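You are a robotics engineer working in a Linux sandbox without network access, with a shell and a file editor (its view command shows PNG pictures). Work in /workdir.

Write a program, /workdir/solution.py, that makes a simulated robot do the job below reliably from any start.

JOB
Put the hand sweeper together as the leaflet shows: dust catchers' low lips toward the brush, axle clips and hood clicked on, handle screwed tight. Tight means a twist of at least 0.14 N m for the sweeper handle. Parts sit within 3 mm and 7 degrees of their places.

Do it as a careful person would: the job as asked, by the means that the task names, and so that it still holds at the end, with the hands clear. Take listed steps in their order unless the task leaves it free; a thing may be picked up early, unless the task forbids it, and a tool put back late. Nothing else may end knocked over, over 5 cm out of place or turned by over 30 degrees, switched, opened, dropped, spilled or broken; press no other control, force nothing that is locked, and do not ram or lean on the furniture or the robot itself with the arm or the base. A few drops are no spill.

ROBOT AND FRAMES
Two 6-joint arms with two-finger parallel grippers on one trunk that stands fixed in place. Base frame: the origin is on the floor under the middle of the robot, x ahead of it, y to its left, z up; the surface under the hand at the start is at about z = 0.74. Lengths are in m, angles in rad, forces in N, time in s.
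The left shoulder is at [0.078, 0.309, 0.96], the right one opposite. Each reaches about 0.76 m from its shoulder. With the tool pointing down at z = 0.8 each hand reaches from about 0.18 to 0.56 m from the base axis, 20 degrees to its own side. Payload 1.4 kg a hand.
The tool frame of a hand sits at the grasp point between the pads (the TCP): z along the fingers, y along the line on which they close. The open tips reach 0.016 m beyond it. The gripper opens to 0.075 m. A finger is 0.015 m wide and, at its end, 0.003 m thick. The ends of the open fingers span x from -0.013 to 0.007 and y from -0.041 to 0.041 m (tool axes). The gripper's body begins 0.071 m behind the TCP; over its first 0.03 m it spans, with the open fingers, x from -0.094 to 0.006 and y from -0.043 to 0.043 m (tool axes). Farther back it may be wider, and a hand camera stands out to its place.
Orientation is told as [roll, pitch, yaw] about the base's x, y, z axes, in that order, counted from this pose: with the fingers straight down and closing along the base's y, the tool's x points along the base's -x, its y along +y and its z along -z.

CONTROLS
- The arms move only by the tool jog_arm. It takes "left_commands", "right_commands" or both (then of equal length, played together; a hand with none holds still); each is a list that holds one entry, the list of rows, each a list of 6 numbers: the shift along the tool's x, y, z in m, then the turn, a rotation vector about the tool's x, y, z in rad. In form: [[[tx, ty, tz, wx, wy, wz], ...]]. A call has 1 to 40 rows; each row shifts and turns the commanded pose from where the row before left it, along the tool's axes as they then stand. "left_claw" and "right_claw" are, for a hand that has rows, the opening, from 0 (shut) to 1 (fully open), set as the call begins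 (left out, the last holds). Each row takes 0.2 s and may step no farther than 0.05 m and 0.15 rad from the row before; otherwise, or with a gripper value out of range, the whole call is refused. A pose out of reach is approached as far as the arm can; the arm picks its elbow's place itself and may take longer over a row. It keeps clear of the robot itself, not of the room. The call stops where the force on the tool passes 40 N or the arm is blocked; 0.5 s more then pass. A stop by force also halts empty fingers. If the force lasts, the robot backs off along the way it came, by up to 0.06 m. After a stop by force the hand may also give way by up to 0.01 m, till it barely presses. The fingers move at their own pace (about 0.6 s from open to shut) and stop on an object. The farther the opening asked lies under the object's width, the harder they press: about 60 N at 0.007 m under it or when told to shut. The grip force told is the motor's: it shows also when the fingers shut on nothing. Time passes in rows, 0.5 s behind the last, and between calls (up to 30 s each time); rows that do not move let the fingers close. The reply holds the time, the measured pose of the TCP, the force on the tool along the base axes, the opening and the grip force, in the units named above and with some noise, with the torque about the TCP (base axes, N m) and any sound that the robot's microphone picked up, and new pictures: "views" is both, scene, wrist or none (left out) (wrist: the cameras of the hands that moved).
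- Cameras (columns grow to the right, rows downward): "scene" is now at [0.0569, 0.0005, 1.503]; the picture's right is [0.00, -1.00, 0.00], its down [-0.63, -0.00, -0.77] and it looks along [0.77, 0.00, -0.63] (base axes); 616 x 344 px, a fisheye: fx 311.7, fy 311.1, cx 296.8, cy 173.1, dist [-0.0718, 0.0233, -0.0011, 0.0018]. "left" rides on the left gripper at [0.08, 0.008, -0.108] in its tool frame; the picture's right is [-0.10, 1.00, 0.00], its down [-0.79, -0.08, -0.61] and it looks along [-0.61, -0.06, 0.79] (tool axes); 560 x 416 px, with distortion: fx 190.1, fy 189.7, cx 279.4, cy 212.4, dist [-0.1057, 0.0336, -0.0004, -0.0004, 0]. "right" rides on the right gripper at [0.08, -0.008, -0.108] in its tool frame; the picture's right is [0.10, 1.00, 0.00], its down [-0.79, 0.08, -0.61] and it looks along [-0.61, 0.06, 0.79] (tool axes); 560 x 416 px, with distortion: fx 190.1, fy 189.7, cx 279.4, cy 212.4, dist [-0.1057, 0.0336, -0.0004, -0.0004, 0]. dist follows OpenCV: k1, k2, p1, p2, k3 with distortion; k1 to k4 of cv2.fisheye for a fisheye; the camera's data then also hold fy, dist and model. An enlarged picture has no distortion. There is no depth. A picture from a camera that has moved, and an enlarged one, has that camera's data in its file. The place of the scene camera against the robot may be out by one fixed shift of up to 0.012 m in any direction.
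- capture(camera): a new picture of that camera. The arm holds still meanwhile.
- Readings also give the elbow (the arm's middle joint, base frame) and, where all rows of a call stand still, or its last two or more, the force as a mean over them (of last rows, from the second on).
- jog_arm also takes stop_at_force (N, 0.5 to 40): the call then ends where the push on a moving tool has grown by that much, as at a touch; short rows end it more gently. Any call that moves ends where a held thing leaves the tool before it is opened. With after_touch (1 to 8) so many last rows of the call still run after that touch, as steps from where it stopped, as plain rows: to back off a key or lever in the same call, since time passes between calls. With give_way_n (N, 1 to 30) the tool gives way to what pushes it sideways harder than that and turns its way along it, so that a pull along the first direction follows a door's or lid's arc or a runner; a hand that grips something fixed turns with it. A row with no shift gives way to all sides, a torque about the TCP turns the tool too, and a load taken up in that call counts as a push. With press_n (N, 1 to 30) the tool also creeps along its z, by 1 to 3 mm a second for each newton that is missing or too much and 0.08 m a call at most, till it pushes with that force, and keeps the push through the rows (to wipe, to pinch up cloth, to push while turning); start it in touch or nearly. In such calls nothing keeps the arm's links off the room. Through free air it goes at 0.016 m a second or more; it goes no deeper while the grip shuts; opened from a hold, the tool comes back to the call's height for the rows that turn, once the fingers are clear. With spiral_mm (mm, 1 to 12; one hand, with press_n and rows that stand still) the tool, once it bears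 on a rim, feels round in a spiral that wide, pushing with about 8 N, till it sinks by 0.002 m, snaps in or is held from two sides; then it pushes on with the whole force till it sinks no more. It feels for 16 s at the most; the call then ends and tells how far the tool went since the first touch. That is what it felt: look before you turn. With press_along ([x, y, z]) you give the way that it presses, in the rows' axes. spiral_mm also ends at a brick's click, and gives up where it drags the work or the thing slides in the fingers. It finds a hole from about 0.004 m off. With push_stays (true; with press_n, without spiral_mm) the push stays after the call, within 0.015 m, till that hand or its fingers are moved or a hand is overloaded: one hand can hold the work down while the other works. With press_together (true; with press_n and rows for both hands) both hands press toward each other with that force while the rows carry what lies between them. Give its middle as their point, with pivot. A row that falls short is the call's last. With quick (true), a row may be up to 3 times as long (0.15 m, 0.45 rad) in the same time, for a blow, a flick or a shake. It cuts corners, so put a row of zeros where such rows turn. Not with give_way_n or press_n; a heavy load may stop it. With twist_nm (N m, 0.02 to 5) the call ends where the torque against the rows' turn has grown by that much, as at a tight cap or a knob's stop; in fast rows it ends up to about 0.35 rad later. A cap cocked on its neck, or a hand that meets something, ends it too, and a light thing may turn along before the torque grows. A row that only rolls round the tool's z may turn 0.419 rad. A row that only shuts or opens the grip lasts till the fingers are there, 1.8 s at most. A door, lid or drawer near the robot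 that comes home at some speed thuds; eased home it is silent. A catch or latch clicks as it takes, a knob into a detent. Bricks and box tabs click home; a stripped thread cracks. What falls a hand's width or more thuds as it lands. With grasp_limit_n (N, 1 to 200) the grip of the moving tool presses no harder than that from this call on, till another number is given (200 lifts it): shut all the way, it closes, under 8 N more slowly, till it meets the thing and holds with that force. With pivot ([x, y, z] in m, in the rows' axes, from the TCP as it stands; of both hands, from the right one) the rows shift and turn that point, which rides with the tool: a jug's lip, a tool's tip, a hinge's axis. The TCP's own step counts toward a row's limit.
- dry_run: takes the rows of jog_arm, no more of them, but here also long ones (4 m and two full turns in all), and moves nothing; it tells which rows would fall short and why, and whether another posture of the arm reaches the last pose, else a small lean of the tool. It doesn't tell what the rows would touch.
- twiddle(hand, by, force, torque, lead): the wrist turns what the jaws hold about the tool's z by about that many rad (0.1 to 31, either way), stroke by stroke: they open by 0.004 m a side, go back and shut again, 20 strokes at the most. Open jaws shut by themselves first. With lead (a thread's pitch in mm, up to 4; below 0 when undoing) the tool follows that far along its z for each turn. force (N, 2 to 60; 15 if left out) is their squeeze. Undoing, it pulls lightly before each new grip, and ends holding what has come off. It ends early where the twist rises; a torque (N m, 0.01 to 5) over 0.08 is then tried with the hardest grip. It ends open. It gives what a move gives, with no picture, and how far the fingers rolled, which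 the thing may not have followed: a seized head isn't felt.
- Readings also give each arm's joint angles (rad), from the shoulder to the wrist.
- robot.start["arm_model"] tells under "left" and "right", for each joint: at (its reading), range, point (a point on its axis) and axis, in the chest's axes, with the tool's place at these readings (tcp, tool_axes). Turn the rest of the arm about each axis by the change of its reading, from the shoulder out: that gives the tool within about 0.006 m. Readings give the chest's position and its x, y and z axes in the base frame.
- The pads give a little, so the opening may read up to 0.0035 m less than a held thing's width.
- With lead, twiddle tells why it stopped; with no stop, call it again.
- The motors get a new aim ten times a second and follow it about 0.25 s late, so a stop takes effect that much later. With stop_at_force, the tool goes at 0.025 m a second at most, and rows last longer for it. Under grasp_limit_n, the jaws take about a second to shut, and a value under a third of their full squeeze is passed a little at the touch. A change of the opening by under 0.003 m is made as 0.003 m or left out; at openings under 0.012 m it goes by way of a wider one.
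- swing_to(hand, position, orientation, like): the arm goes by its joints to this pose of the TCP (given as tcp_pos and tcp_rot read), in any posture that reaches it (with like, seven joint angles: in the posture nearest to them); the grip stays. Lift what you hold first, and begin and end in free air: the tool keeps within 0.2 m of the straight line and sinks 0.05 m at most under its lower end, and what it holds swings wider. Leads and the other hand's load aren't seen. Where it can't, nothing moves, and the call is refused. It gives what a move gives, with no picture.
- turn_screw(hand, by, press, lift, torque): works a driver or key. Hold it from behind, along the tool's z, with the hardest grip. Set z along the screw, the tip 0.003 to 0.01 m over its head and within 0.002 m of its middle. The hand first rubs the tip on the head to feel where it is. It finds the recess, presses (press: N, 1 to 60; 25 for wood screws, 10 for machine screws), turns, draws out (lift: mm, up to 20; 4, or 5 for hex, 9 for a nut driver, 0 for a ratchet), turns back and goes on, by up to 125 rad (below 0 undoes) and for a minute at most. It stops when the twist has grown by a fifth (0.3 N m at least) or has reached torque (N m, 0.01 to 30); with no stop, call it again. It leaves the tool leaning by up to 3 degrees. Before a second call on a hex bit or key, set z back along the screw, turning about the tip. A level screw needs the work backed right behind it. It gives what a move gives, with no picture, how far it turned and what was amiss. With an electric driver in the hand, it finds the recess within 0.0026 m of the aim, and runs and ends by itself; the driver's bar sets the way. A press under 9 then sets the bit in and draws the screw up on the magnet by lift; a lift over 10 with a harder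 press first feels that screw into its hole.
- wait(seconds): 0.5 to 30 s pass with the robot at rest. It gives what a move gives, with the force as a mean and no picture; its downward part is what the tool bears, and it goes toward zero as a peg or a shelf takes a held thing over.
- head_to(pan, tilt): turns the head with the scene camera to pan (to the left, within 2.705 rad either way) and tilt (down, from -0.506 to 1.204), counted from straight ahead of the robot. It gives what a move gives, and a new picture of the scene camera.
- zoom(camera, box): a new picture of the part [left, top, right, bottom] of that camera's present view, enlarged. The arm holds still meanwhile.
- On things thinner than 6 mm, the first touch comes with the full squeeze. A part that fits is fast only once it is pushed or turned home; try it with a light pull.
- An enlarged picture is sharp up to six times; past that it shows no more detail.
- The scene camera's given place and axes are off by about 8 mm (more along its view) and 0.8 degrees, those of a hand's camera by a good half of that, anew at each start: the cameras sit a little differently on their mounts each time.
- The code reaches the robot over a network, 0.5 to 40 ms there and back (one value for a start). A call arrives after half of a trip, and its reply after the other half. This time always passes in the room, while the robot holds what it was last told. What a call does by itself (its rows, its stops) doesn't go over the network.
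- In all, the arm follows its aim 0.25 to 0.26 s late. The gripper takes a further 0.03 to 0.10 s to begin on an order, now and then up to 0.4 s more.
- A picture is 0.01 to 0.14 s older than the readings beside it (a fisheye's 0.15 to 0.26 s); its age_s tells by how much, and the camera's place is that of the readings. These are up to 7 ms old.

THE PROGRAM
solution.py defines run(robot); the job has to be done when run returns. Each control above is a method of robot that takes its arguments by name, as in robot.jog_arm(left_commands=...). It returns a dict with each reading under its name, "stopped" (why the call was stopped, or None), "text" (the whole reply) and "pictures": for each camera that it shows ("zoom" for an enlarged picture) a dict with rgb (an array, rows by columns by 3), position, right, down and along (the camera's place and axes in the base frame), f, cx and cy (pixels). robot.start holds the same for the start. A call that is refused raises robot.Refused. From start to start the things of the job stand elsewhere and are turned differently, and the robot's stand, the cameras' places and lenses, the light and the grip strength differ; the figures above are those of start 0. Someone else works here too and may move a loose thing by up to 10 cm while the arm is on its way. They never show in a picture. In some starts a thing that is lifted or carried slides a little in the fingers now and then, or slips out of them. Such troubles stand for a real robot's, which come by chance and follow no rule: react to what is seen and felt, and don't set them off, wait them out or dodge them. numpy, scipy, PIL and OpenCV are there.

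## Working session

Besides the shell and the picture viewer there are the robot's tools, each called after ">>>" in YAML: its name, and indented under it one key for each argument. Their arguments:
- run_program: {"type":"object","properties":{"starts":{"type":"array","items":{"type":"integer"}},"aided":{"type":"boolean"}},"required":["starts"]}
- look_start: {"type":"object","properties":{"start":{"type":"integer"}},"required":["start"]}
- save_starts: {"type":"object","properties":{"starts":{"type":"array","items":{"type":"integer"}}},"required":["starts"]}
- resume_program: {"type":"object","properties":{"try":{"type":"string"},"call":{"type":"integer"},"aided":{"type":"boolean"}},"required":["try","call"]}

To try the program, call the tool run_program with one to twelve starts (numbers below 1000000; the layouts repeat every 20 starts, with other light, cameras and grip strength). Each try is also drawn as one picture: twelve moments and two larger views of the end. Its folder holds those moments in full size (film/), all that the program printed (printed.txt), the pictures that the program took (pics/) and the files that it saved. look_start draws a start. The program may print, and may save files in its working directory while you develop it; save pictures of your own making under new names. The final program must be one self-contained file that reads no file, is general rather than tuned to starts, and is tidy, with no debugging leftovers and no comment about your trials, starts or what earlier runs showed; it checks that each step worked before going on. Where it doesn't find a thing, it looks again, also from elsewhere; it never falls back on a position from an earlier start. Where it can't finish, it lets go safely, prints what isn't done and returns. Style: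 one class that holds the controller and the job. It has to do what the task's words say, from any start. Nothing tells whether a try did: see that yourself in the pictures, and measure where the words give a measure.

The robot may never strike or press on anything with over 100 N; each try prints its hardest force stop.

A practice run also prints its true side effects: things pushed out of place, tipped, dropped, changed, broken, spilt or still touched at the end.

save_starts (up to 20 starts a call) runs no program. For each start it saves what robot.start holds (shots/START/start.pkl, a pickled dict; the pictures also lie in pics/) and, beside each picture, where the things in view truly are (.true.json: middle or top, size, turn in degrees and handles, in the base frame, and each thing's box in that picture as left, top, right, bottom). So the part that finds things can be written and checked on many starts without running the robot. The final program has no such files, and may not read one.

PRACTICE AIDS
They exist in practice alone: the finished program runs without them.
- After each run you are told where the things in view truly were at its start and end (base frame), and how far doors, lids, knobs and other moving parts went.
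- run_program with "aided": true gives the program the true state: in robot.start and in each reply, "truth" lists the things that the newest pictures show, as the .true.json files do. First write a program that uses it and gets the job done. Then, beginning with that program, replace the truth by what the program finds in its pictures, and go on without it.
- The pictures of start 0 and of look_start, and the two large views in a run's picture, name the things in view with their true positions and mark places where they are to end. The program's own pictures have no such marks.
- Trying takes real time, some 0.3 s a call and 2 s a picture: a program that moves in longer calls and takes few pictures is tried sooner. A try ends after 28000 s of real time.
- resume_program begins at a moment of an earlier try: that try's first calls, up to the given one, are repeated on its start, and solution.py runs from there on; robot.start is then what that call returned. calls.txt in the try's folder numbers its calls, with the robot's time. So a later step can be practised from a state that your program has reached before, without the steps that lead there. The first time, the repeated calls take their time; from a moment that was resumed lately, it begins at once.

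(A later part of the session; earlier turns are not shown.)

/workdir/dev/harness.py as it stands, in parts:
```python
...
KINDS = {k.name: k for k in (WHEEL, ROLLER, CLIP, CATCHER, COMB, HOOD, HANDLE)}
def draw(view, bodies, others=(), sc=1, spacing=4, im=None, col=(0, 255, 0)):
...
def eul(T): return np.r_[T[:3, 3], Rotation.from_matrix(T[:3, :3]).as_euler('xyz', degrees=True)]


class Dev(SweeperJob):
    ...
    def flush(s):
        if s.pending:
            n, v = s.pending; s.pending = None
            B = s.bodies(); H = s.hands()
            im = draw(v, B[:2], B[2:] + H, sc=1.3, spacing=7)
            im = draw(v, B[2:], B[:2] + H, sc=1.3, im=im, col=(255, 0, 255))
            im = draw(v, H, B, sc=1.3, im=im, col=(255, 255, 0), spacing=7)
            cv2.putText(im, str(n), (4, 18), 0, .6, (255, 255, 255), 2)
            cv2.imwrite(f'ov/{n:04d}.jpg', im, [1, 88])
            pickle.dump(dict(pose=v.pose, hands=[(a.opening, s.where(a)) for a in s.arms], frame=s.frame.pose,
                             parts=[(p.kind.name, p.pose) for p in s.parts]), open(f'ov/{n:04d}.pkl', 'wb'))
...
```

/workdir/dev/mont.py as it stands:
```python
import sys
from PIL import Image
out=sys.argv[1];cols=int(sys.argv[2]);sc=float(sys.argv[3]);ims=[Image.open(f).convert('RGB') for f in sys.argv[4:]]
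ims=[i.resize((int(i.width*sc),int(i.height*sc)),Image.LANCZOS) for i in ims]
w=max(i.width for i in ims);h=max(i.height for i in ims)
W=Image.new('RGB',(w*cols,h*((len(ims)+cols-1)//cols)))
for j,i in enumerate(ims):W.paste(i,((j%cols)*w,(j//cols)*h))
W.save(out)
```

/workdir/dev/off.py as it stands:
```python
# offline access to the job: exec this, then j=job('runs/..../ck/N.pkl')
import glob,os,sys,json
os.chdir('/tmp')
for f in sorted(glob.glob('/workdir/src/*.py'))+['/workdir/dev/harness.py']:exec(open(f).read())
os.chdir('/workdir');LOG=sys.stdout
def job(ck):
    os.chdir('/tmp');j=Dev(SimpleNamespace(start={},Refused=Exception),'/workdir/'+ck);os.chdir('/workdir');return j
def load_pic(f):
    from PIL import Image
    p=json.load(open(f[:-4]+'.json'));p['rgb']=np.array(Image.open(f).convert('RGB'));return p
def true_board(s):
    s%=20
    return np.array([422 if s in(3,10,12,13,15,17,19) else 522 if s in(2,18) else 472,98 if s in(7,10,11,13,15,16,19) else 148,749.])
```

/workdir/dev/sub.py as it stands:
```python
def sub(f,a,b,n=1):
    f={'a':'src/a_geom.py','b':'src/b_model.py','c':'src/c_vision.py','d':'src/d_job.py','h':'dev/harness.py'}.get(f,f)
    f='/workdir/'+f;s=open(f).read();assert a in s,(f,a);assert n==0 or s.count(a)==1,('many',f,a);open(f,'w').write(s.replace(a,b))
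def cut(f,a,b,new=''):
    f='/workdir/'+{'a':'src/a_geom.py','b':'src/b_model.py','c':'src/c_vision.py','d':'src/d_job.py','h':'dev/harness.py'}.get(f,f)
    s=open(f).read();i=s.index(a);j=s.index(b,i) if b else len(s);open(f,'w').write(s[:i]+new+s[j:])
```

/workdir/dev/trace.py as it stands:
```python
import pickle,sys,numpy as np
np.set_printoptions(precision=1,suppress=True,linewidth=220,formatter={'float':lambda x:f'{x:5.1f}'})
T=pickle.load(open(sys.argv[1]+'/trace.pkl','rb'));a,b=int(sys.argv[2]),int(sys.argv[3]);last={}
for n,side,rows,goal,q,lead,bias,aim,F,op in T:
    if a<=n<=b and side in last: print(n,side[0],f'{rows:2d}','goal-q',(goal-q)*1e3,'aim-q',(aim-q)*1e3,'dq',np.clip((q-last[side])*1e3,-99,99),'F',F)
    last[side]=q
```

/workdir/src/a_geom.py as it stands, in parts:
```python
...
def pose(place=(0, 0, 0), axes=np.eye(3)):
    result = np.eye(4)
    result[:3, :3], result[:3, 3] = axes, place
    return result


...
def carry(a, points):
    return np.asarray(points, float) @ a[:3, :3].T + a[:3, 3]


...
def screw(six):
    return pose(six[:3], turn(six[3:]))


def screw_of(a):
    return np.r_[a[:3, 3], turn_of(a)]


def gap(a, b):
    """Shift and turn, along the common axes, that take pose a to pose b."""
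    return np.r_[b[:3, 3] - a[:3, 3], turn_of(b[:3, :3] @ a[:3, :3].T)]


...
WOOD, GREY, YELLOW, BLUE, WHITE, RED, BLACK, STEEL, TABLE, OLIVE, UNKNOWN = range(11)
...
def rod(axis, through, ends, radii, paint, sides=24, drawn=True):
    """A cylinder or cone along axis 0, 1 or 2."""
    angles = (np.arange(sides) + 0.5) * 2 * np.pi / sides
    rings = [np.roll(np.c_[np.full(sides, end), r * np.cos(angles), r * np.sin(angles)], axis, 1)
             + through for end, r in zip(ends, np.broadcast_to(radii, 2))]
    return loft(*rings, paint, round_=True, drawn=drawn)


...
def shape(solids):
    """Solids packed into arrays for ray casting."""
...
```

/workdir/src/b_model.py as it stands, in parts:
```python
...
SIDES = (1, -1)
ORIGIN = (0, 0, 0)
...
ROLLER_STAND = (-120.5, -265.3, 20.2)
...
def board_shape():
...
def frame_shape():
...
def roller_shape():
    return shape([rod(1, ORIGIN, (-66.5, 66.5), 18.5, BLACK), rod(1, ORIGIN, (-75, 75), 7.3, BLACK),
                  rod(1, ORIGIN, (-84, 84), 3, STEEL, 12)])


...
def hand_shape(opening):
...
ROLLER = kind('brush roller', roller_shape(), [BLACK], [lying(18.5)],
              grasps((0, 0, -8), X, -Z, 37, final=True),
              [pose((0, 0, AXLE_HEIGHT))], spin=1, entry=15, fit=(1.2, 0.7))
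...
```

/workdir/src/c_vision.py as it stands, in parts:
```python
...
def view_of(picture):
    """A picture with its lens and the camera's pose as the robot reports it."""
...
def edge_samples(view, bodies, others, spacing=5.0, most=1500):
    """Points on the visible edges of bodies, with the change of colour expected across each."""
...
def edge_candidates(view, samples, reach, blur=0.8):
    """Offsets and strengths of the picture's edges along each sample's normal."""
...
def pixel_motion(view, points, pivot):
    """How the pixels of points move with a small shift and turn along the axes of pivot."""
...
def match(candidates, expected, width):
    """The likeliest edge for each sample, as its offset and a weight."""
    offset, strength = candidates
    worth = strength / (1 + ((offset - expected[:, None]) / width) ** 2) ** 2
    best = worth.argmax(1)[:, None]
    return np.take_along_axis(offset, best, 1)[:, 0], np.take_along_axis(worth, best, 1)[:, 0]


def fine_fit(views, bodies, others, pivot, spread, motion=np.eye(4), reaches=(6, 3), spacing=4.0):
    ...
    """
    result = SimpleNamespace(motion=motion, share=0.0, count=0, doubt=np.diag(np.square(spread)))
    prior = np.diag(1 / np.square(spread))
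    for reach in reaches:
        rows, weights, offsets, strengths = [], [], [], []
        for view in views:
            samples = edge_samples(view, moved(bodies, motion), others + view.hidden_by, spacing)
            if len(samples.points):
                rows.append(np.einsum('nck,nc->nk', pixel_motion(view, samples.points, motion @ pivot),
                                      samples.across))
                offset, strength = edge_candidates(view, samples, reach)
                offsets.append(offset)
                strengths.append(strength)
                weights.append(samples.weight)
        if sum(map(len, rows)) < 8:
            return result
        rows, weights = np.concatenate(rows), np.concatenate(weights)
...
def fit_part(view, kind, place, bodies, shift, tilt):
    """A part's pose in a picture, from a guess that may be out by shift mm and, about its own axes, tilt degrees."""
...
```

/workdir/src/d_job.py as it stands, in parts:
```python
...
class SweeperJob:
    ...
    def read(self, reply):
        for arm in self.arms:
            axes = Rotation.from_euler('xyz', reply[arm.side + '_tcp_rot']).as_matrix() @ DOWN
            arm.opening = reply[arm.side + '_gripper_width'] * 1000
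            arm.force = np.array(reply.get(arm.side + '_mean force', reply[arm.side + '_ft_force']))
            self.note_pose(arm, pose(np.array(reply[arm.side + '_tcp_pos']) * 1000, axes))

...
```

```bash
cd /workdir; python3 dev/trace.py runs/012_start0 96 106;  python3 dev/trace.py runs/012_start0 123 137; python3 dev/mont.py pics/a.png 2 1 runs/012_start0/ov/0{109,133}.jpg runs/012_start2/ov/0{096,102}.jpg
```

```text
96 l  2 goal-q [ -0.9   0.3  -2.3   3.0  -1.5   0.0] aim-q [  6.7  11.7   7.4  -5.9  -0.9  -7.0] dq [  0.0  14.5  22.6 -29.6   4.1   0.7] F [  0.0   0.4   0.7]
97 l  1 goal-q [  0.0  -1.6  -7.0   9.1  -0.4   0.1] aim-q [  0.6   9.8   2.8   0.3  -4.5  -1.3] dq [  0.0   1.9   4.7  -6.2  -3.7  -0.5] F [  3.0  -1.6   0.4]
99 l  1 goal-q [ -1.1  -3.9  -4.6   4.9  -3.1  -0.8] aim-q [ -8.5   7.5   4.6  -3.2   2.3   3.5] dq [ -1.0   3.2   0.6   0.8   5.3   3.9] F [  1.4  -0.9  -0.1]
100 l  1 goal-q [  0.0  -4.2  -5.7   6.8  -3.0  -0.3] aim-q [  0.6   7.2   3.5  -1.3  -7.1  -5.3] dq [  0.0   0.4   1.1  -1.9  -3.4  -1.1] F [ -0.8  -0.3   0.8]
101 l  1 goal-q [  0.0  -3.7  -6.6   7.3  -2.9   0.1] aim-q [  0.6   7.7   2.6  -0.9  -8.0  -1.3] dq [  0.0  -0.5   0.9  -0.4  -0.1  -0.3] F [ -1.3   0.6   0.0]
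102 l  1 goal-q [  0.0  -3.9  -6.8   7.6  -2.9   0.1] aim-q [  0.6   7.5   2.4  -0.5  -9.0  -1.3] dq [  0.0   0.1   0.2  -0.3   0.0   0.0] F [ -0.1   1.3   1.2]
103 l  1 goal-q [  0.0  -4.1  -6.8   8.7  -3.4  -0.4] aim-q [  0.6   7.3   2.4   0.6 -10.5  -1.8] dq [  0.0   0.2   0.0  -1.1   0.6   0.5] F [ -0.6  -0.1  -0.3]
104 l  1 goal-q [  0.0  -3.9  -7.1   8.8  -3.5  -0.7] aim-q [  0.6   7.5   2.1   0.7 -11.6  -2.1] dq [  0.0  -0.2   0.3  -0.1   0.1   0.3] F [  1.0  -0.1   0.8]
105 l  1 goal-q [  0.0  -4.9  -7.8   7.2   1.3  -1.7] aim-q [  0.6   6.5   1.4  -0.9  -7.8  -3.1] dq [  0.0   0.9   0.7   1.6  -4.8   1.0] F [ -2.0   1.2  -0.2]
106 l 13 goal-q [  0.0  25.8  19.0 -35.0  -0.6   2.2] aim-q [  0.6  37.2  28.2 -43.1  -1.0   0.8] dq [  0.0  10.3  30.7 -56.3   0.6  -2.2] F [  3.1  -1.5   8.7]
123 l  2 goal-q [ -1.1  -4.9  -2.9   3.1  -3.2   5.5] aim-q [  7.7   5.5   7.4  -4.3   2.2  -1.5] dq [  2.7  23.6  18.6 -32.5   4.1 -13.8] F [  0.2   0.1   1.3]
124 l  1 goal-q [  0.0  -5.8  -4.5   4.9  -4.1   2.6] aim-q [  0.4   4.5   5.8  -2.5  -8.2   4.9] dq [  0.0   1.0   1.6  -1.8  -2.0   2.0] F [  1.2  -0.2  -0.2]
125 l  1 goal-q [  0.0  -9.0  -6.1  -0.8  -2.1   1.3] aim-q [  0.4   1.3   4.2  -8.3  -7.2   4.5] dq [  0.0   3.2   1.6   5.7  -2.0   1.4] F [  0.5   0.2  -0.2]
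126 l  1 goal-q [  0.0  -9.1  -6.7  -0.2  -2.1   1.7] aim-q [  0.4   1.2   3.6  -7.7  -8.2   5.9] dq [  0.0   0.1   0.6  -0.6  -0.1  -0.4] F [ -2.9   1.2   0.8]
127 l  1 goal-q [  0.0  -9.1  -6.7  -0.2  -2.1   1.7] aim-q [  0.4   1.2   3.6  -7.7  -9.2   6.9] dq [  0.0   0.0   0.0   0.0   0.0   0.0] F [ -1.9   1.0  -0.2]
128 l  1 goal-q [  0.0  -9.0  -6.5   0.0  -2.7  -5.4] aim-q [  0.4   1.3   3.8  -7.4 -10.8   0.9] dq [  0.0  -0.2  -0.2  -0.2   0.6   7.1] F [  0.1   0.4  -0.6]
129 l  1 goal-q [  0.0 -10.8  -3.7  -0.8  -2.4  -0.7] aim-q [  0.4  -0.5   6.6  -8.2 -11.5  -5.7] dq [  0.0   1.8  -2.8   0.8  -0.3  -4.7] F [ -1.2  -0.3   0.3]
130 l  1 goal-q [  0.0 -10.6  -4.0  -0.7  -2.3  -0.3] aim-q [  0.4  -0.3   6.3  -8.2 -12.4  -1.7] dq [  0.0  -0.2   0.3  -0.0  -0.1  -0.4] F [ -1.6   0.1  -0.3]
131 l  1 goal-q [  0.0 -10.6  -4.0  -0.7  -2.3  -0.3] aim-q [  0.4  -0.3   6.3  -8.2 -13.4  -1.7] dq [  0.0   0.0   0.0   0.0   0.0   0.0] F [ -1.3   0.0   0.2]
132 l  1 goal-q [  0.0 -10.7  -3.8  -0.4  -2.5  -1.4] aim-q [  0.4  -0.4   6.4  -7.9 -14.6  -2.8] dq [  0.0   0.1  -0.2  -0.3   0.2   1.2] F [ -1.3  -0.5  -0.1]
134 l  1 goal-q [ -1.6  -8.1  -7.1   2.6  -1.2  -2.1] aim-q [ -7.6   1.0  -1.8  -4.1   3.7  -6.7] dq [  0.0  -0.6   2.0  -3.2   2.5   1.3] F [ -3.0   1.2  -0.1]
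135 l  1 goal-q [  0.0  -9.1  -4.9  -0.2  -2.8   2.5] aim-q [  0.4   0.0   0.4  -6.9  -6.9  -3.1] dq [  0.0   1.0  -2.2   2.8  -2.8  -5.9] F [ -4.1   1.8  -0.5]
136 l  1 goal-q [  0.0  -8.9  -4.4   2.0  -1.5   0.4] aim-q [  0.4   0.2   0.9  -4.6  -6.6   2.6] dq [  0.0  -0.2  -0.5  -2.2  -1.3   2.1] F [ -2.3  -0.3  -0.6]
137 l  9 goal-q [  0.0  -0.6   3.2  -4.8  -1.8   0.3] aim-q [  0.4   8.5  12.8 -11.5  -2.1  -1.1] dq [  0.0  29.8  20.8 -59.6   1.8  -0.3] F [ -0.5   0.3   1.9]
```

View /workdir/pics/a.png

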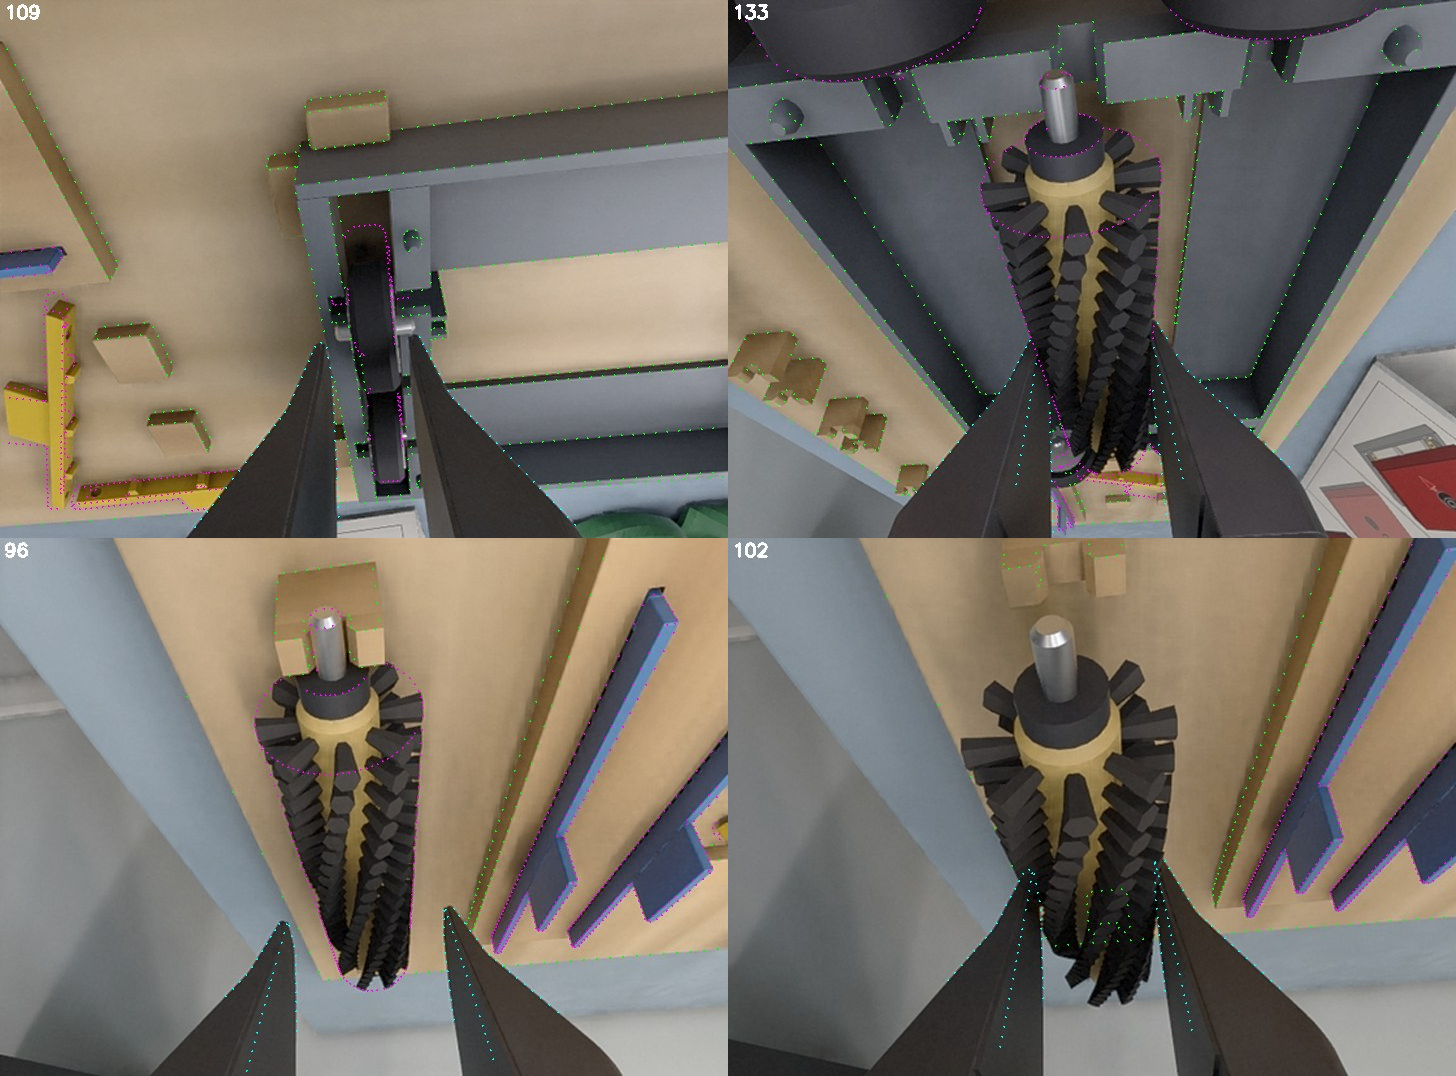

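```bash
cd /workdir; for s in 0 2; do grep -A2 "LET GO" runs/012_start$s/log.txt | grep refit | cut -c1-150; done; cat >> dev/off.py <<'E'
def load_view(run,n):
    d=pickle.load(open(f'/workdir/runs/{run}/ov/{n:04d}.pkl','rb'))
    ov=sorted(int(os.path.basename(f)[:-4]) for f in glob.glob(f'/workdir/runs/{run}/ov/*.pkl'))
    calls=[l.split() for l in open(f'/workdir/runs/{run}/calls.txt')]
    return d,ov,calls
E
head -14 runs/012_start2/calls.txt; ls runs/012_start2/pics | grep png | tr '\n' ' '; ls runs/012_start2/ov | grep jpg | tr '\n' ' '
```

```text
#32 t44   refit wheel [(0.64, 65)] [75.84 93.65 20.39  0.38 -0.01  0.38] by [-0.16 -0.35 -0.11  0.38 -0.    0.36]
#64 t78   refit wheel [(0.71, 38)] [ 3.04 94.66 19.91 -0.4  -0.02 -0.28] by [-1.03  0.68 -0.5  -0.41  0.   -0.3 ]
#84 t103   refit wheel [(0.73, 42)] [ 75.79 -94.11  20.21   0.28  -0.03   0.3 ] by [-0.26 -0.1  -0.31  0.28  0.    0.28]
#109 t130   refit wheel [(0.4, 62)] [  4.06 -94.11  20.56  -0.01  -0.02   0.08] by [0. 0. 0. 0. 0. 0.]
#140 t166   refit brush roller [(0.55, 131)] [39.57  0.23 20.7   1.07 -0.01  0.02] by [-0.37  0.29  0.14  1.07  0.   -0.06]
#31 t45   refit wheel [(0.67, 53)] [75.97 94.32 20.78  0.24 -0.01 -0.07] by [-0.01  0.33  0.25  0.24 -0.   -0.06]
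#52 t70   refit wheel [(0.51, 67)] [ 4.03 94.   20.47  0.01 -0.01 -0.01] by [0. 0. 0. 0. 0. 0.]
#72 t96   refit wheel [(0.66, 60)] [ 76.1  -93.8   20.8   -0.12  -0.02  -0.04] by [ 0.09  0.19  0.35 -0.13 -0.   -0.06]
#92 t121   refit wheel [(0.62, 69)] [  3.9  -94.07  20.36   0.31  -0.02   0.06] by [-0.1  -0.05 -0.07  0.28 -0.    0.05]
1 1.2 s jog_arm
2 2.8 s jog_arm
3 4.0 s head_to
4 4.5 s zoom
5 5.0 s zoom
6 15.4 s jog_arm
7 15.4 s zoom
8 16.9 s jog_arm
9 17.0 s zoom
10 20.1 s jog_arm
11 20.2 s capture
12 20.7 s zoom
13 23.2 s jog_arm
14 23.2 s zoom
000_left.png 000_right.png 000_scene.png 003_scene.png 004_zoom.png 005_zoom.png 008_zoom.png 010_zoom.png 012_left.png 013_zoom.png 016_zoom.png 023_zoom.png 026_zoom.png 028_zoom.png 036_zoom.png 039_zoom.png 041_zoom.png 048_zoom.png 051_zoom.png 054_zoom.png 061_zoom.png 064_zoom.png 066_zoom.png 072_zoom.png 075_zoom.png 078_zoom.png 085_zoom.png 088_zoom.png 090_zoom.png 096_zoom.png 098_zoom.png 102_zoom.png 109_zoom.png 112_zoom.png 114_zoom.png 121_zoom.png 0004.jpg 0005.jpg 0011.jpg 0012.jpg 0014.jpg 0020.jpg 0022.jpg 0024.jpg 0031.jpg 0033.jpg 0035.jpg 0041.jpg 0043.jpg 0046.jpg 0052.jpg 0054.jpg 0056.jpg 0061.jpg 0063.jpg 0066.jpg 0072.jpg 0074.jpg 0076.jpg 0081.jpg 0083.jpg 0086.jpg 0092.jpg 0094.jpg 0096.jpg 0102.jpg 
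```

```bash
cd /workdir; python3 - <<'E'
exec(open('dev/sub.py').read())
sub('h',"pickle.dump(dict(pose=v.pose,","pickle.dump(dict(view=SimpleNamespace(**{**vars(v), 'hidden_by': [], 'rgb': cv2.imencode('.jpg', v.rgb.astype(np.uint8), [1, 97])[1]}),")
cut('dev/off.py','def load_view',None,'''def load_view(run,n):
    d=pickle.load(open(f'/workdir/runs/{run}/ov/{n:04d}.pkl','rb'))
    if 'view' in d:
        v=d['view'];v.rgb=cv2.imdecode(v.rgb,1).astype(np.float32)
    else:
        k=sorted(glob.glob(f'/workdir/runs/{run}/ov/*.pkl')).index(f'/workdir/runs/{run}/ov/{n:04d}.pkl')
        f=[f for f in sorted(glob.glob(f'/workdir/runs/{run}/pics/*.png')) if int(os.path.basename(f)[:3]) not in(0,3,8,10)][k]
        v=view_of(load_pic(f));v.pose=d['pose']
    v.hidden_by=[(hand_shape(round(o,1)),T) for o,T in d['hands']]
    v.bodies=[(board_shape(),pose()),(frame_shape(),d['frame'])]+[(KINDS[k].form,T) for k,T in d['parts'] if T is not None]
    v.parts=d['parts'];v.tools=[T for o,T in d['hands']]
    return v
''')
sub('b','''    return shape([rod(1, ORIGIN, (-66.5, 66.5), 18.5, BLACK), rod(1, ORIGIN, (-75, 75), 7.3, BLACK),
                  rod(1, ORIGIN, (-84, 84), 3, STEEL, 12)])''','''    bristles = rod(1, ORIGIN, (-50, 50), 18, BLACK)
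    bristles.edges, bristles.smooth = bristles.edges[bristles.smooth], bristles.smooth[bristles.smooth]
    return shape([bristles, rod(1, ORIGIN, (-68.5, 68.5), 7.4, YELLOW), rod(1, ORIGIN, (-75, 75), 7.3, BLACK),
                  rod(1, ORIGIN, (-84, 84), 3, STEEL, 12)])''')
E
cat > /tmp/r.py <<'E'
exec(open('/workdir/dev/off.py').read())
ims=[]
for run,n in(('012_start0',114),('012_start0',120),('012_start0',133),('012_start0',140),('012_start2',96),('012_start2',102)):
    v=load_view(run,n);T=[T for k,T in v.parts if k=='brush roller'][0]
    if T is None:T=pose((40,0,0))@screw([-161.9,-263.09,43.6,1.16,0.32,0.13])
    o=[b for b in v.bodies if b[0] is not ROLLER.form]
    f=fit_part(v,ROLLER,T,o,2,2);print(n,round(f.share,2),f.count,eul(T),gap(T,f.pose),np.sqrt(np.diag(f.doubt)))
    ims.append(draw(v,[(ROLLER.form,f.pose)],o+v.hidden_by,sc=1.5,spacing=2)[:,250:650])
cv2.imwrite('pics/a.png',np.hstack([i[:600] for i in ims[1:]]))
E
python3 /tmp/r.py
```

```text
114 0.7 96 [-120.77 -265.     21.07    0.49    0.     -0.11] [ 0.36  1.14  0.28 -0.56 -0.    0.17] [0.15 0.68 0.84 0.45 0.01 0.18]
120 0.52 114 [-122.6  -262.42   41.96    1.3     1.06   -0.05] [ 0.05  0.65  1.48  0.03  0.   -0.1 ] [0.16 0.35 0.58 0.63 0.01 0.17]
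133 0.53 112 [36.51  1.46 38.41  0.19  0.93  0.15] [-0.01  0.67  1.53 -0.15  0.   -0.15] [0.24 0.35 0.73 0.66 0.01 0.24]
140 0.67 82 [39.57  0.23 20.7   1.07 -0.01  0.02] [ 0.55  1.24 -0.79  0.23 -0.    0.24] [0.17 0.68 0.86 0.53 0.01 0.22]
96 0.68 114 [-120.76 -265.12   20.79    0.35    0.     -0.12] [ 0.18  1.72  1.64 -0.88  0.    0.07] [0.12 0.74 0.56 0.85 0.01 0.15]
102 0.47 112 [-121.9  -263.09   43.6     1.16    0.32    0.13] [-0.36  0.56  0.41 -0.04  0.01 -0.42] [0.49 0.43 1.12 0.72 0.01 0.38]
```

View /workdir/pics/a.png

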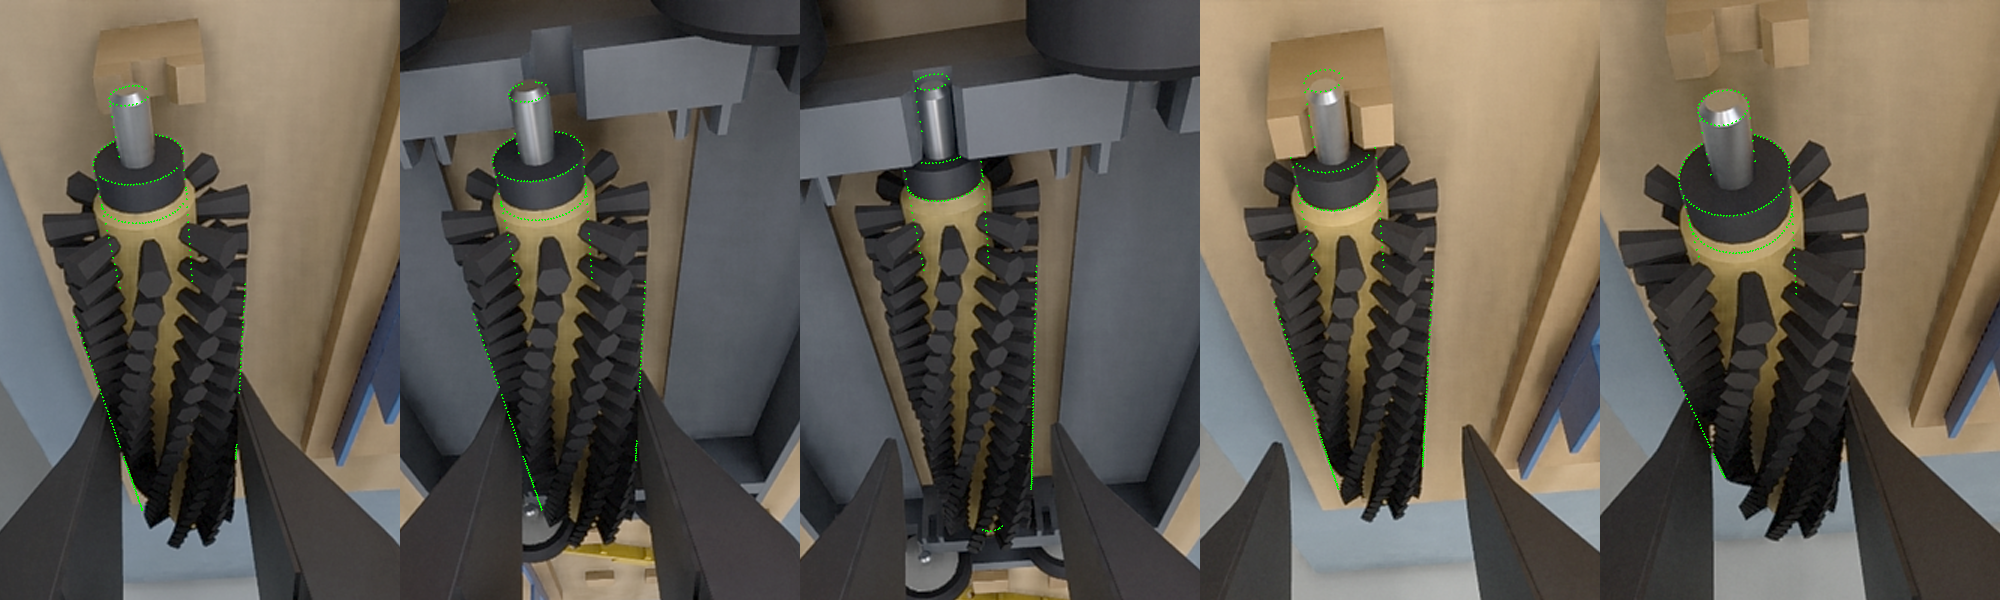

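```bash
cd /workdir; cat > dev/shapefit.py <<'E'
exec(open('/workdir/dev/off.py').read())
def shapefit(items,P,build,spread,reaches=(6,4,3,2),sig=1.5,fixed=()):
    """items: list of (view, pose, others, group key); the pose of each group is free within spread"""
    names=[k for k in P if k not in fixed];P=dict(P);Pi=dict(P);keys=sorted({i[3] for i in items});M={k:np.eye(4) for k in keys}
    for reach in reaches:
        F=build(P);Fs=[build({**P,k:P[k]+.01}) for k in names];n=len(names)+6*len(keys);rows=[];off=[];st=[];w=[]
        for v,T0,o,key in items:
            T=T0@M[key];s=edge_samples(v,[(F,T)],o+v.hidden_by,2,most=1500)
            if len(s.points)<5:continue
            r=np.zeros((len(s.points),n));pm=np.einsum('nck,nc->nk',pixel_motion(v,s.points,pose()),s.across)[:,:3]
            for j,f in enumerate(Fs):
                e=f.edges[s.source[:,1].astype(int)];t=s.source[:,2:3]
                r[:,j]=((carry(T,e[:,0]*(1-t)+e[:,1]*t)-s.points)/.01*pm).sum(1)
            g=len(names)+6*keys.index(key);r[:,g:g+6]=np.einsum('nck,nc->nk',pixel_motion(v,s.points,T),s.across)
            a,b=edge_candidates(v,s,reach);rows.append(r);off.append(a);st.append(b);w.append(s.weight)
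        rows=np.concatenate(rows);cand=np.concatenate(off),np.concatenate(st);w=np.concatenate(w)
        pr=np.r_[np.full(len(names),1/sig**2),np.tile(1/np.square(spread),len(keys))]
        so=np.r_[[P[k]-Pi[k] for k in names],np.concatenate([screw_of(M[k]) for k in keys])];x=np.zeros(n)
        for width in np.geomspace(reach,1.2,8):
            o,worth=match(cand,rows@x,width);W=rows.T*worth*w/(1+width);H=W@rows+np.diag(pr);x=np.linalg.solve(H,W@o-pr*so)
        for j,k in enumerate(names):P[k]+=x[j]
        for i,k in enumerate(keys):M[k]=M[k]@screw(x[len(names)+6*i:][:6])
        print(reach,len(rows),round((np.abs(o-rows@x)<1).mean(),2))
    sd=np.sqrt(np.diag(np.linalg.inv(H)))
    print(' '.join(f'{k}={P[k]:.2f}~{sd[j]:.2f}' for j,k in enumerate(names)))
    for k in keys:print(k,screw_of(M[k]))
    return P,M
E
cat > /tmp/r.py <<'E'
exec(open('/workdir/dev/shapefit.py').read())
def build(P):
    b=rod(1,ORIGIN,(-50,50),P['br'],BLACK);b.edges,b.smooth=b.edges[b.smooth],b.smooth[b.smooth]
    S=[b,rod(1,ORIGIN,(-P['c0'],P['c0']),P['cr'],YELLOW),rod(1,ORIGIN,(-P['k1'],P['k1']),P['kr'],BLACK),rod(1,ORIGIN,(-P['a0'],P['a0']),3,STEEL,12)]
    for s in SIDES:S+=[rod(1,ORIGIN,(s*P['c0'],s*P['c1']),(P['cr'],P['kr']+.05),YELLOW),rod(1,ORIGIN,(s*P['a0'],s*P['a1']),(3,2),STEEL,12)]
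    return shape(S)
P=dict(br=18,c0=68,c1=69.5,cr=8.3,k1=75,kr=7.3,a0=83.5,a1=84.5)
items=[]
for run,n,T in(('012_start0',111,ROLLER_STAND),('012_start0',114,ROLLER_STAND),('012_start0',140,(40,0,20.5)),('012_start2',94,ROLLER_STAND),('012_start2',96,ROLLER_STAND)):
    v=load_view(run,n);items.append((v,pose(T),[b for b in v.bodies if b[0] is not ROLLER.form],run+str(T[0])))
G=pickle.load(open('dev/views3.pkl','rb'));base=[(board_shape(),pose())]
for g in G:
    for v in g:
        v.hidden_by=[]
        if v.told[2,3]<1300 and v.told[1,3]<30: items.append((v,pose(ROLLER_STAND),base,'e2'))
P,M=shapefit(items,P,build,[.5,1,.1,.05,.01,.2])
F=build(P)
cv2.imwrite('pics/a.png',np.hstack([draw(v,[(F,T@M[k])],o+v.hidden_by,sc=2,spacing=2)[:400,450:850] for v,T,o,k in [items[i] for i in(1,2,4)]]))
E
python3 /tmp/r.py
```

```text
6 2973 0.7
4 2479 0.69
3 2890 0.67
2 2870 0.68
br=18.61~0.02 c0=67.54~0.59 c1=69.77~0.07 cr=8.13~0.12 k1=74.94~0.08 kr=7.27~0.07 a0=83.60~0.29 a1=85.02~0.13
012_start0-120.5 [-0.27 -0.41  0.01 -0.01  0.   -0.09]
012_start040 [-0.49 -0.53 -0.    0.   -0.   -0.01]
012_start2-120.5 [-0.27 -0.52 -0.    0.    0.   -0.08]
e2 [-0.12 -0.05 -0.01  0.02 -0.    0.06]
```

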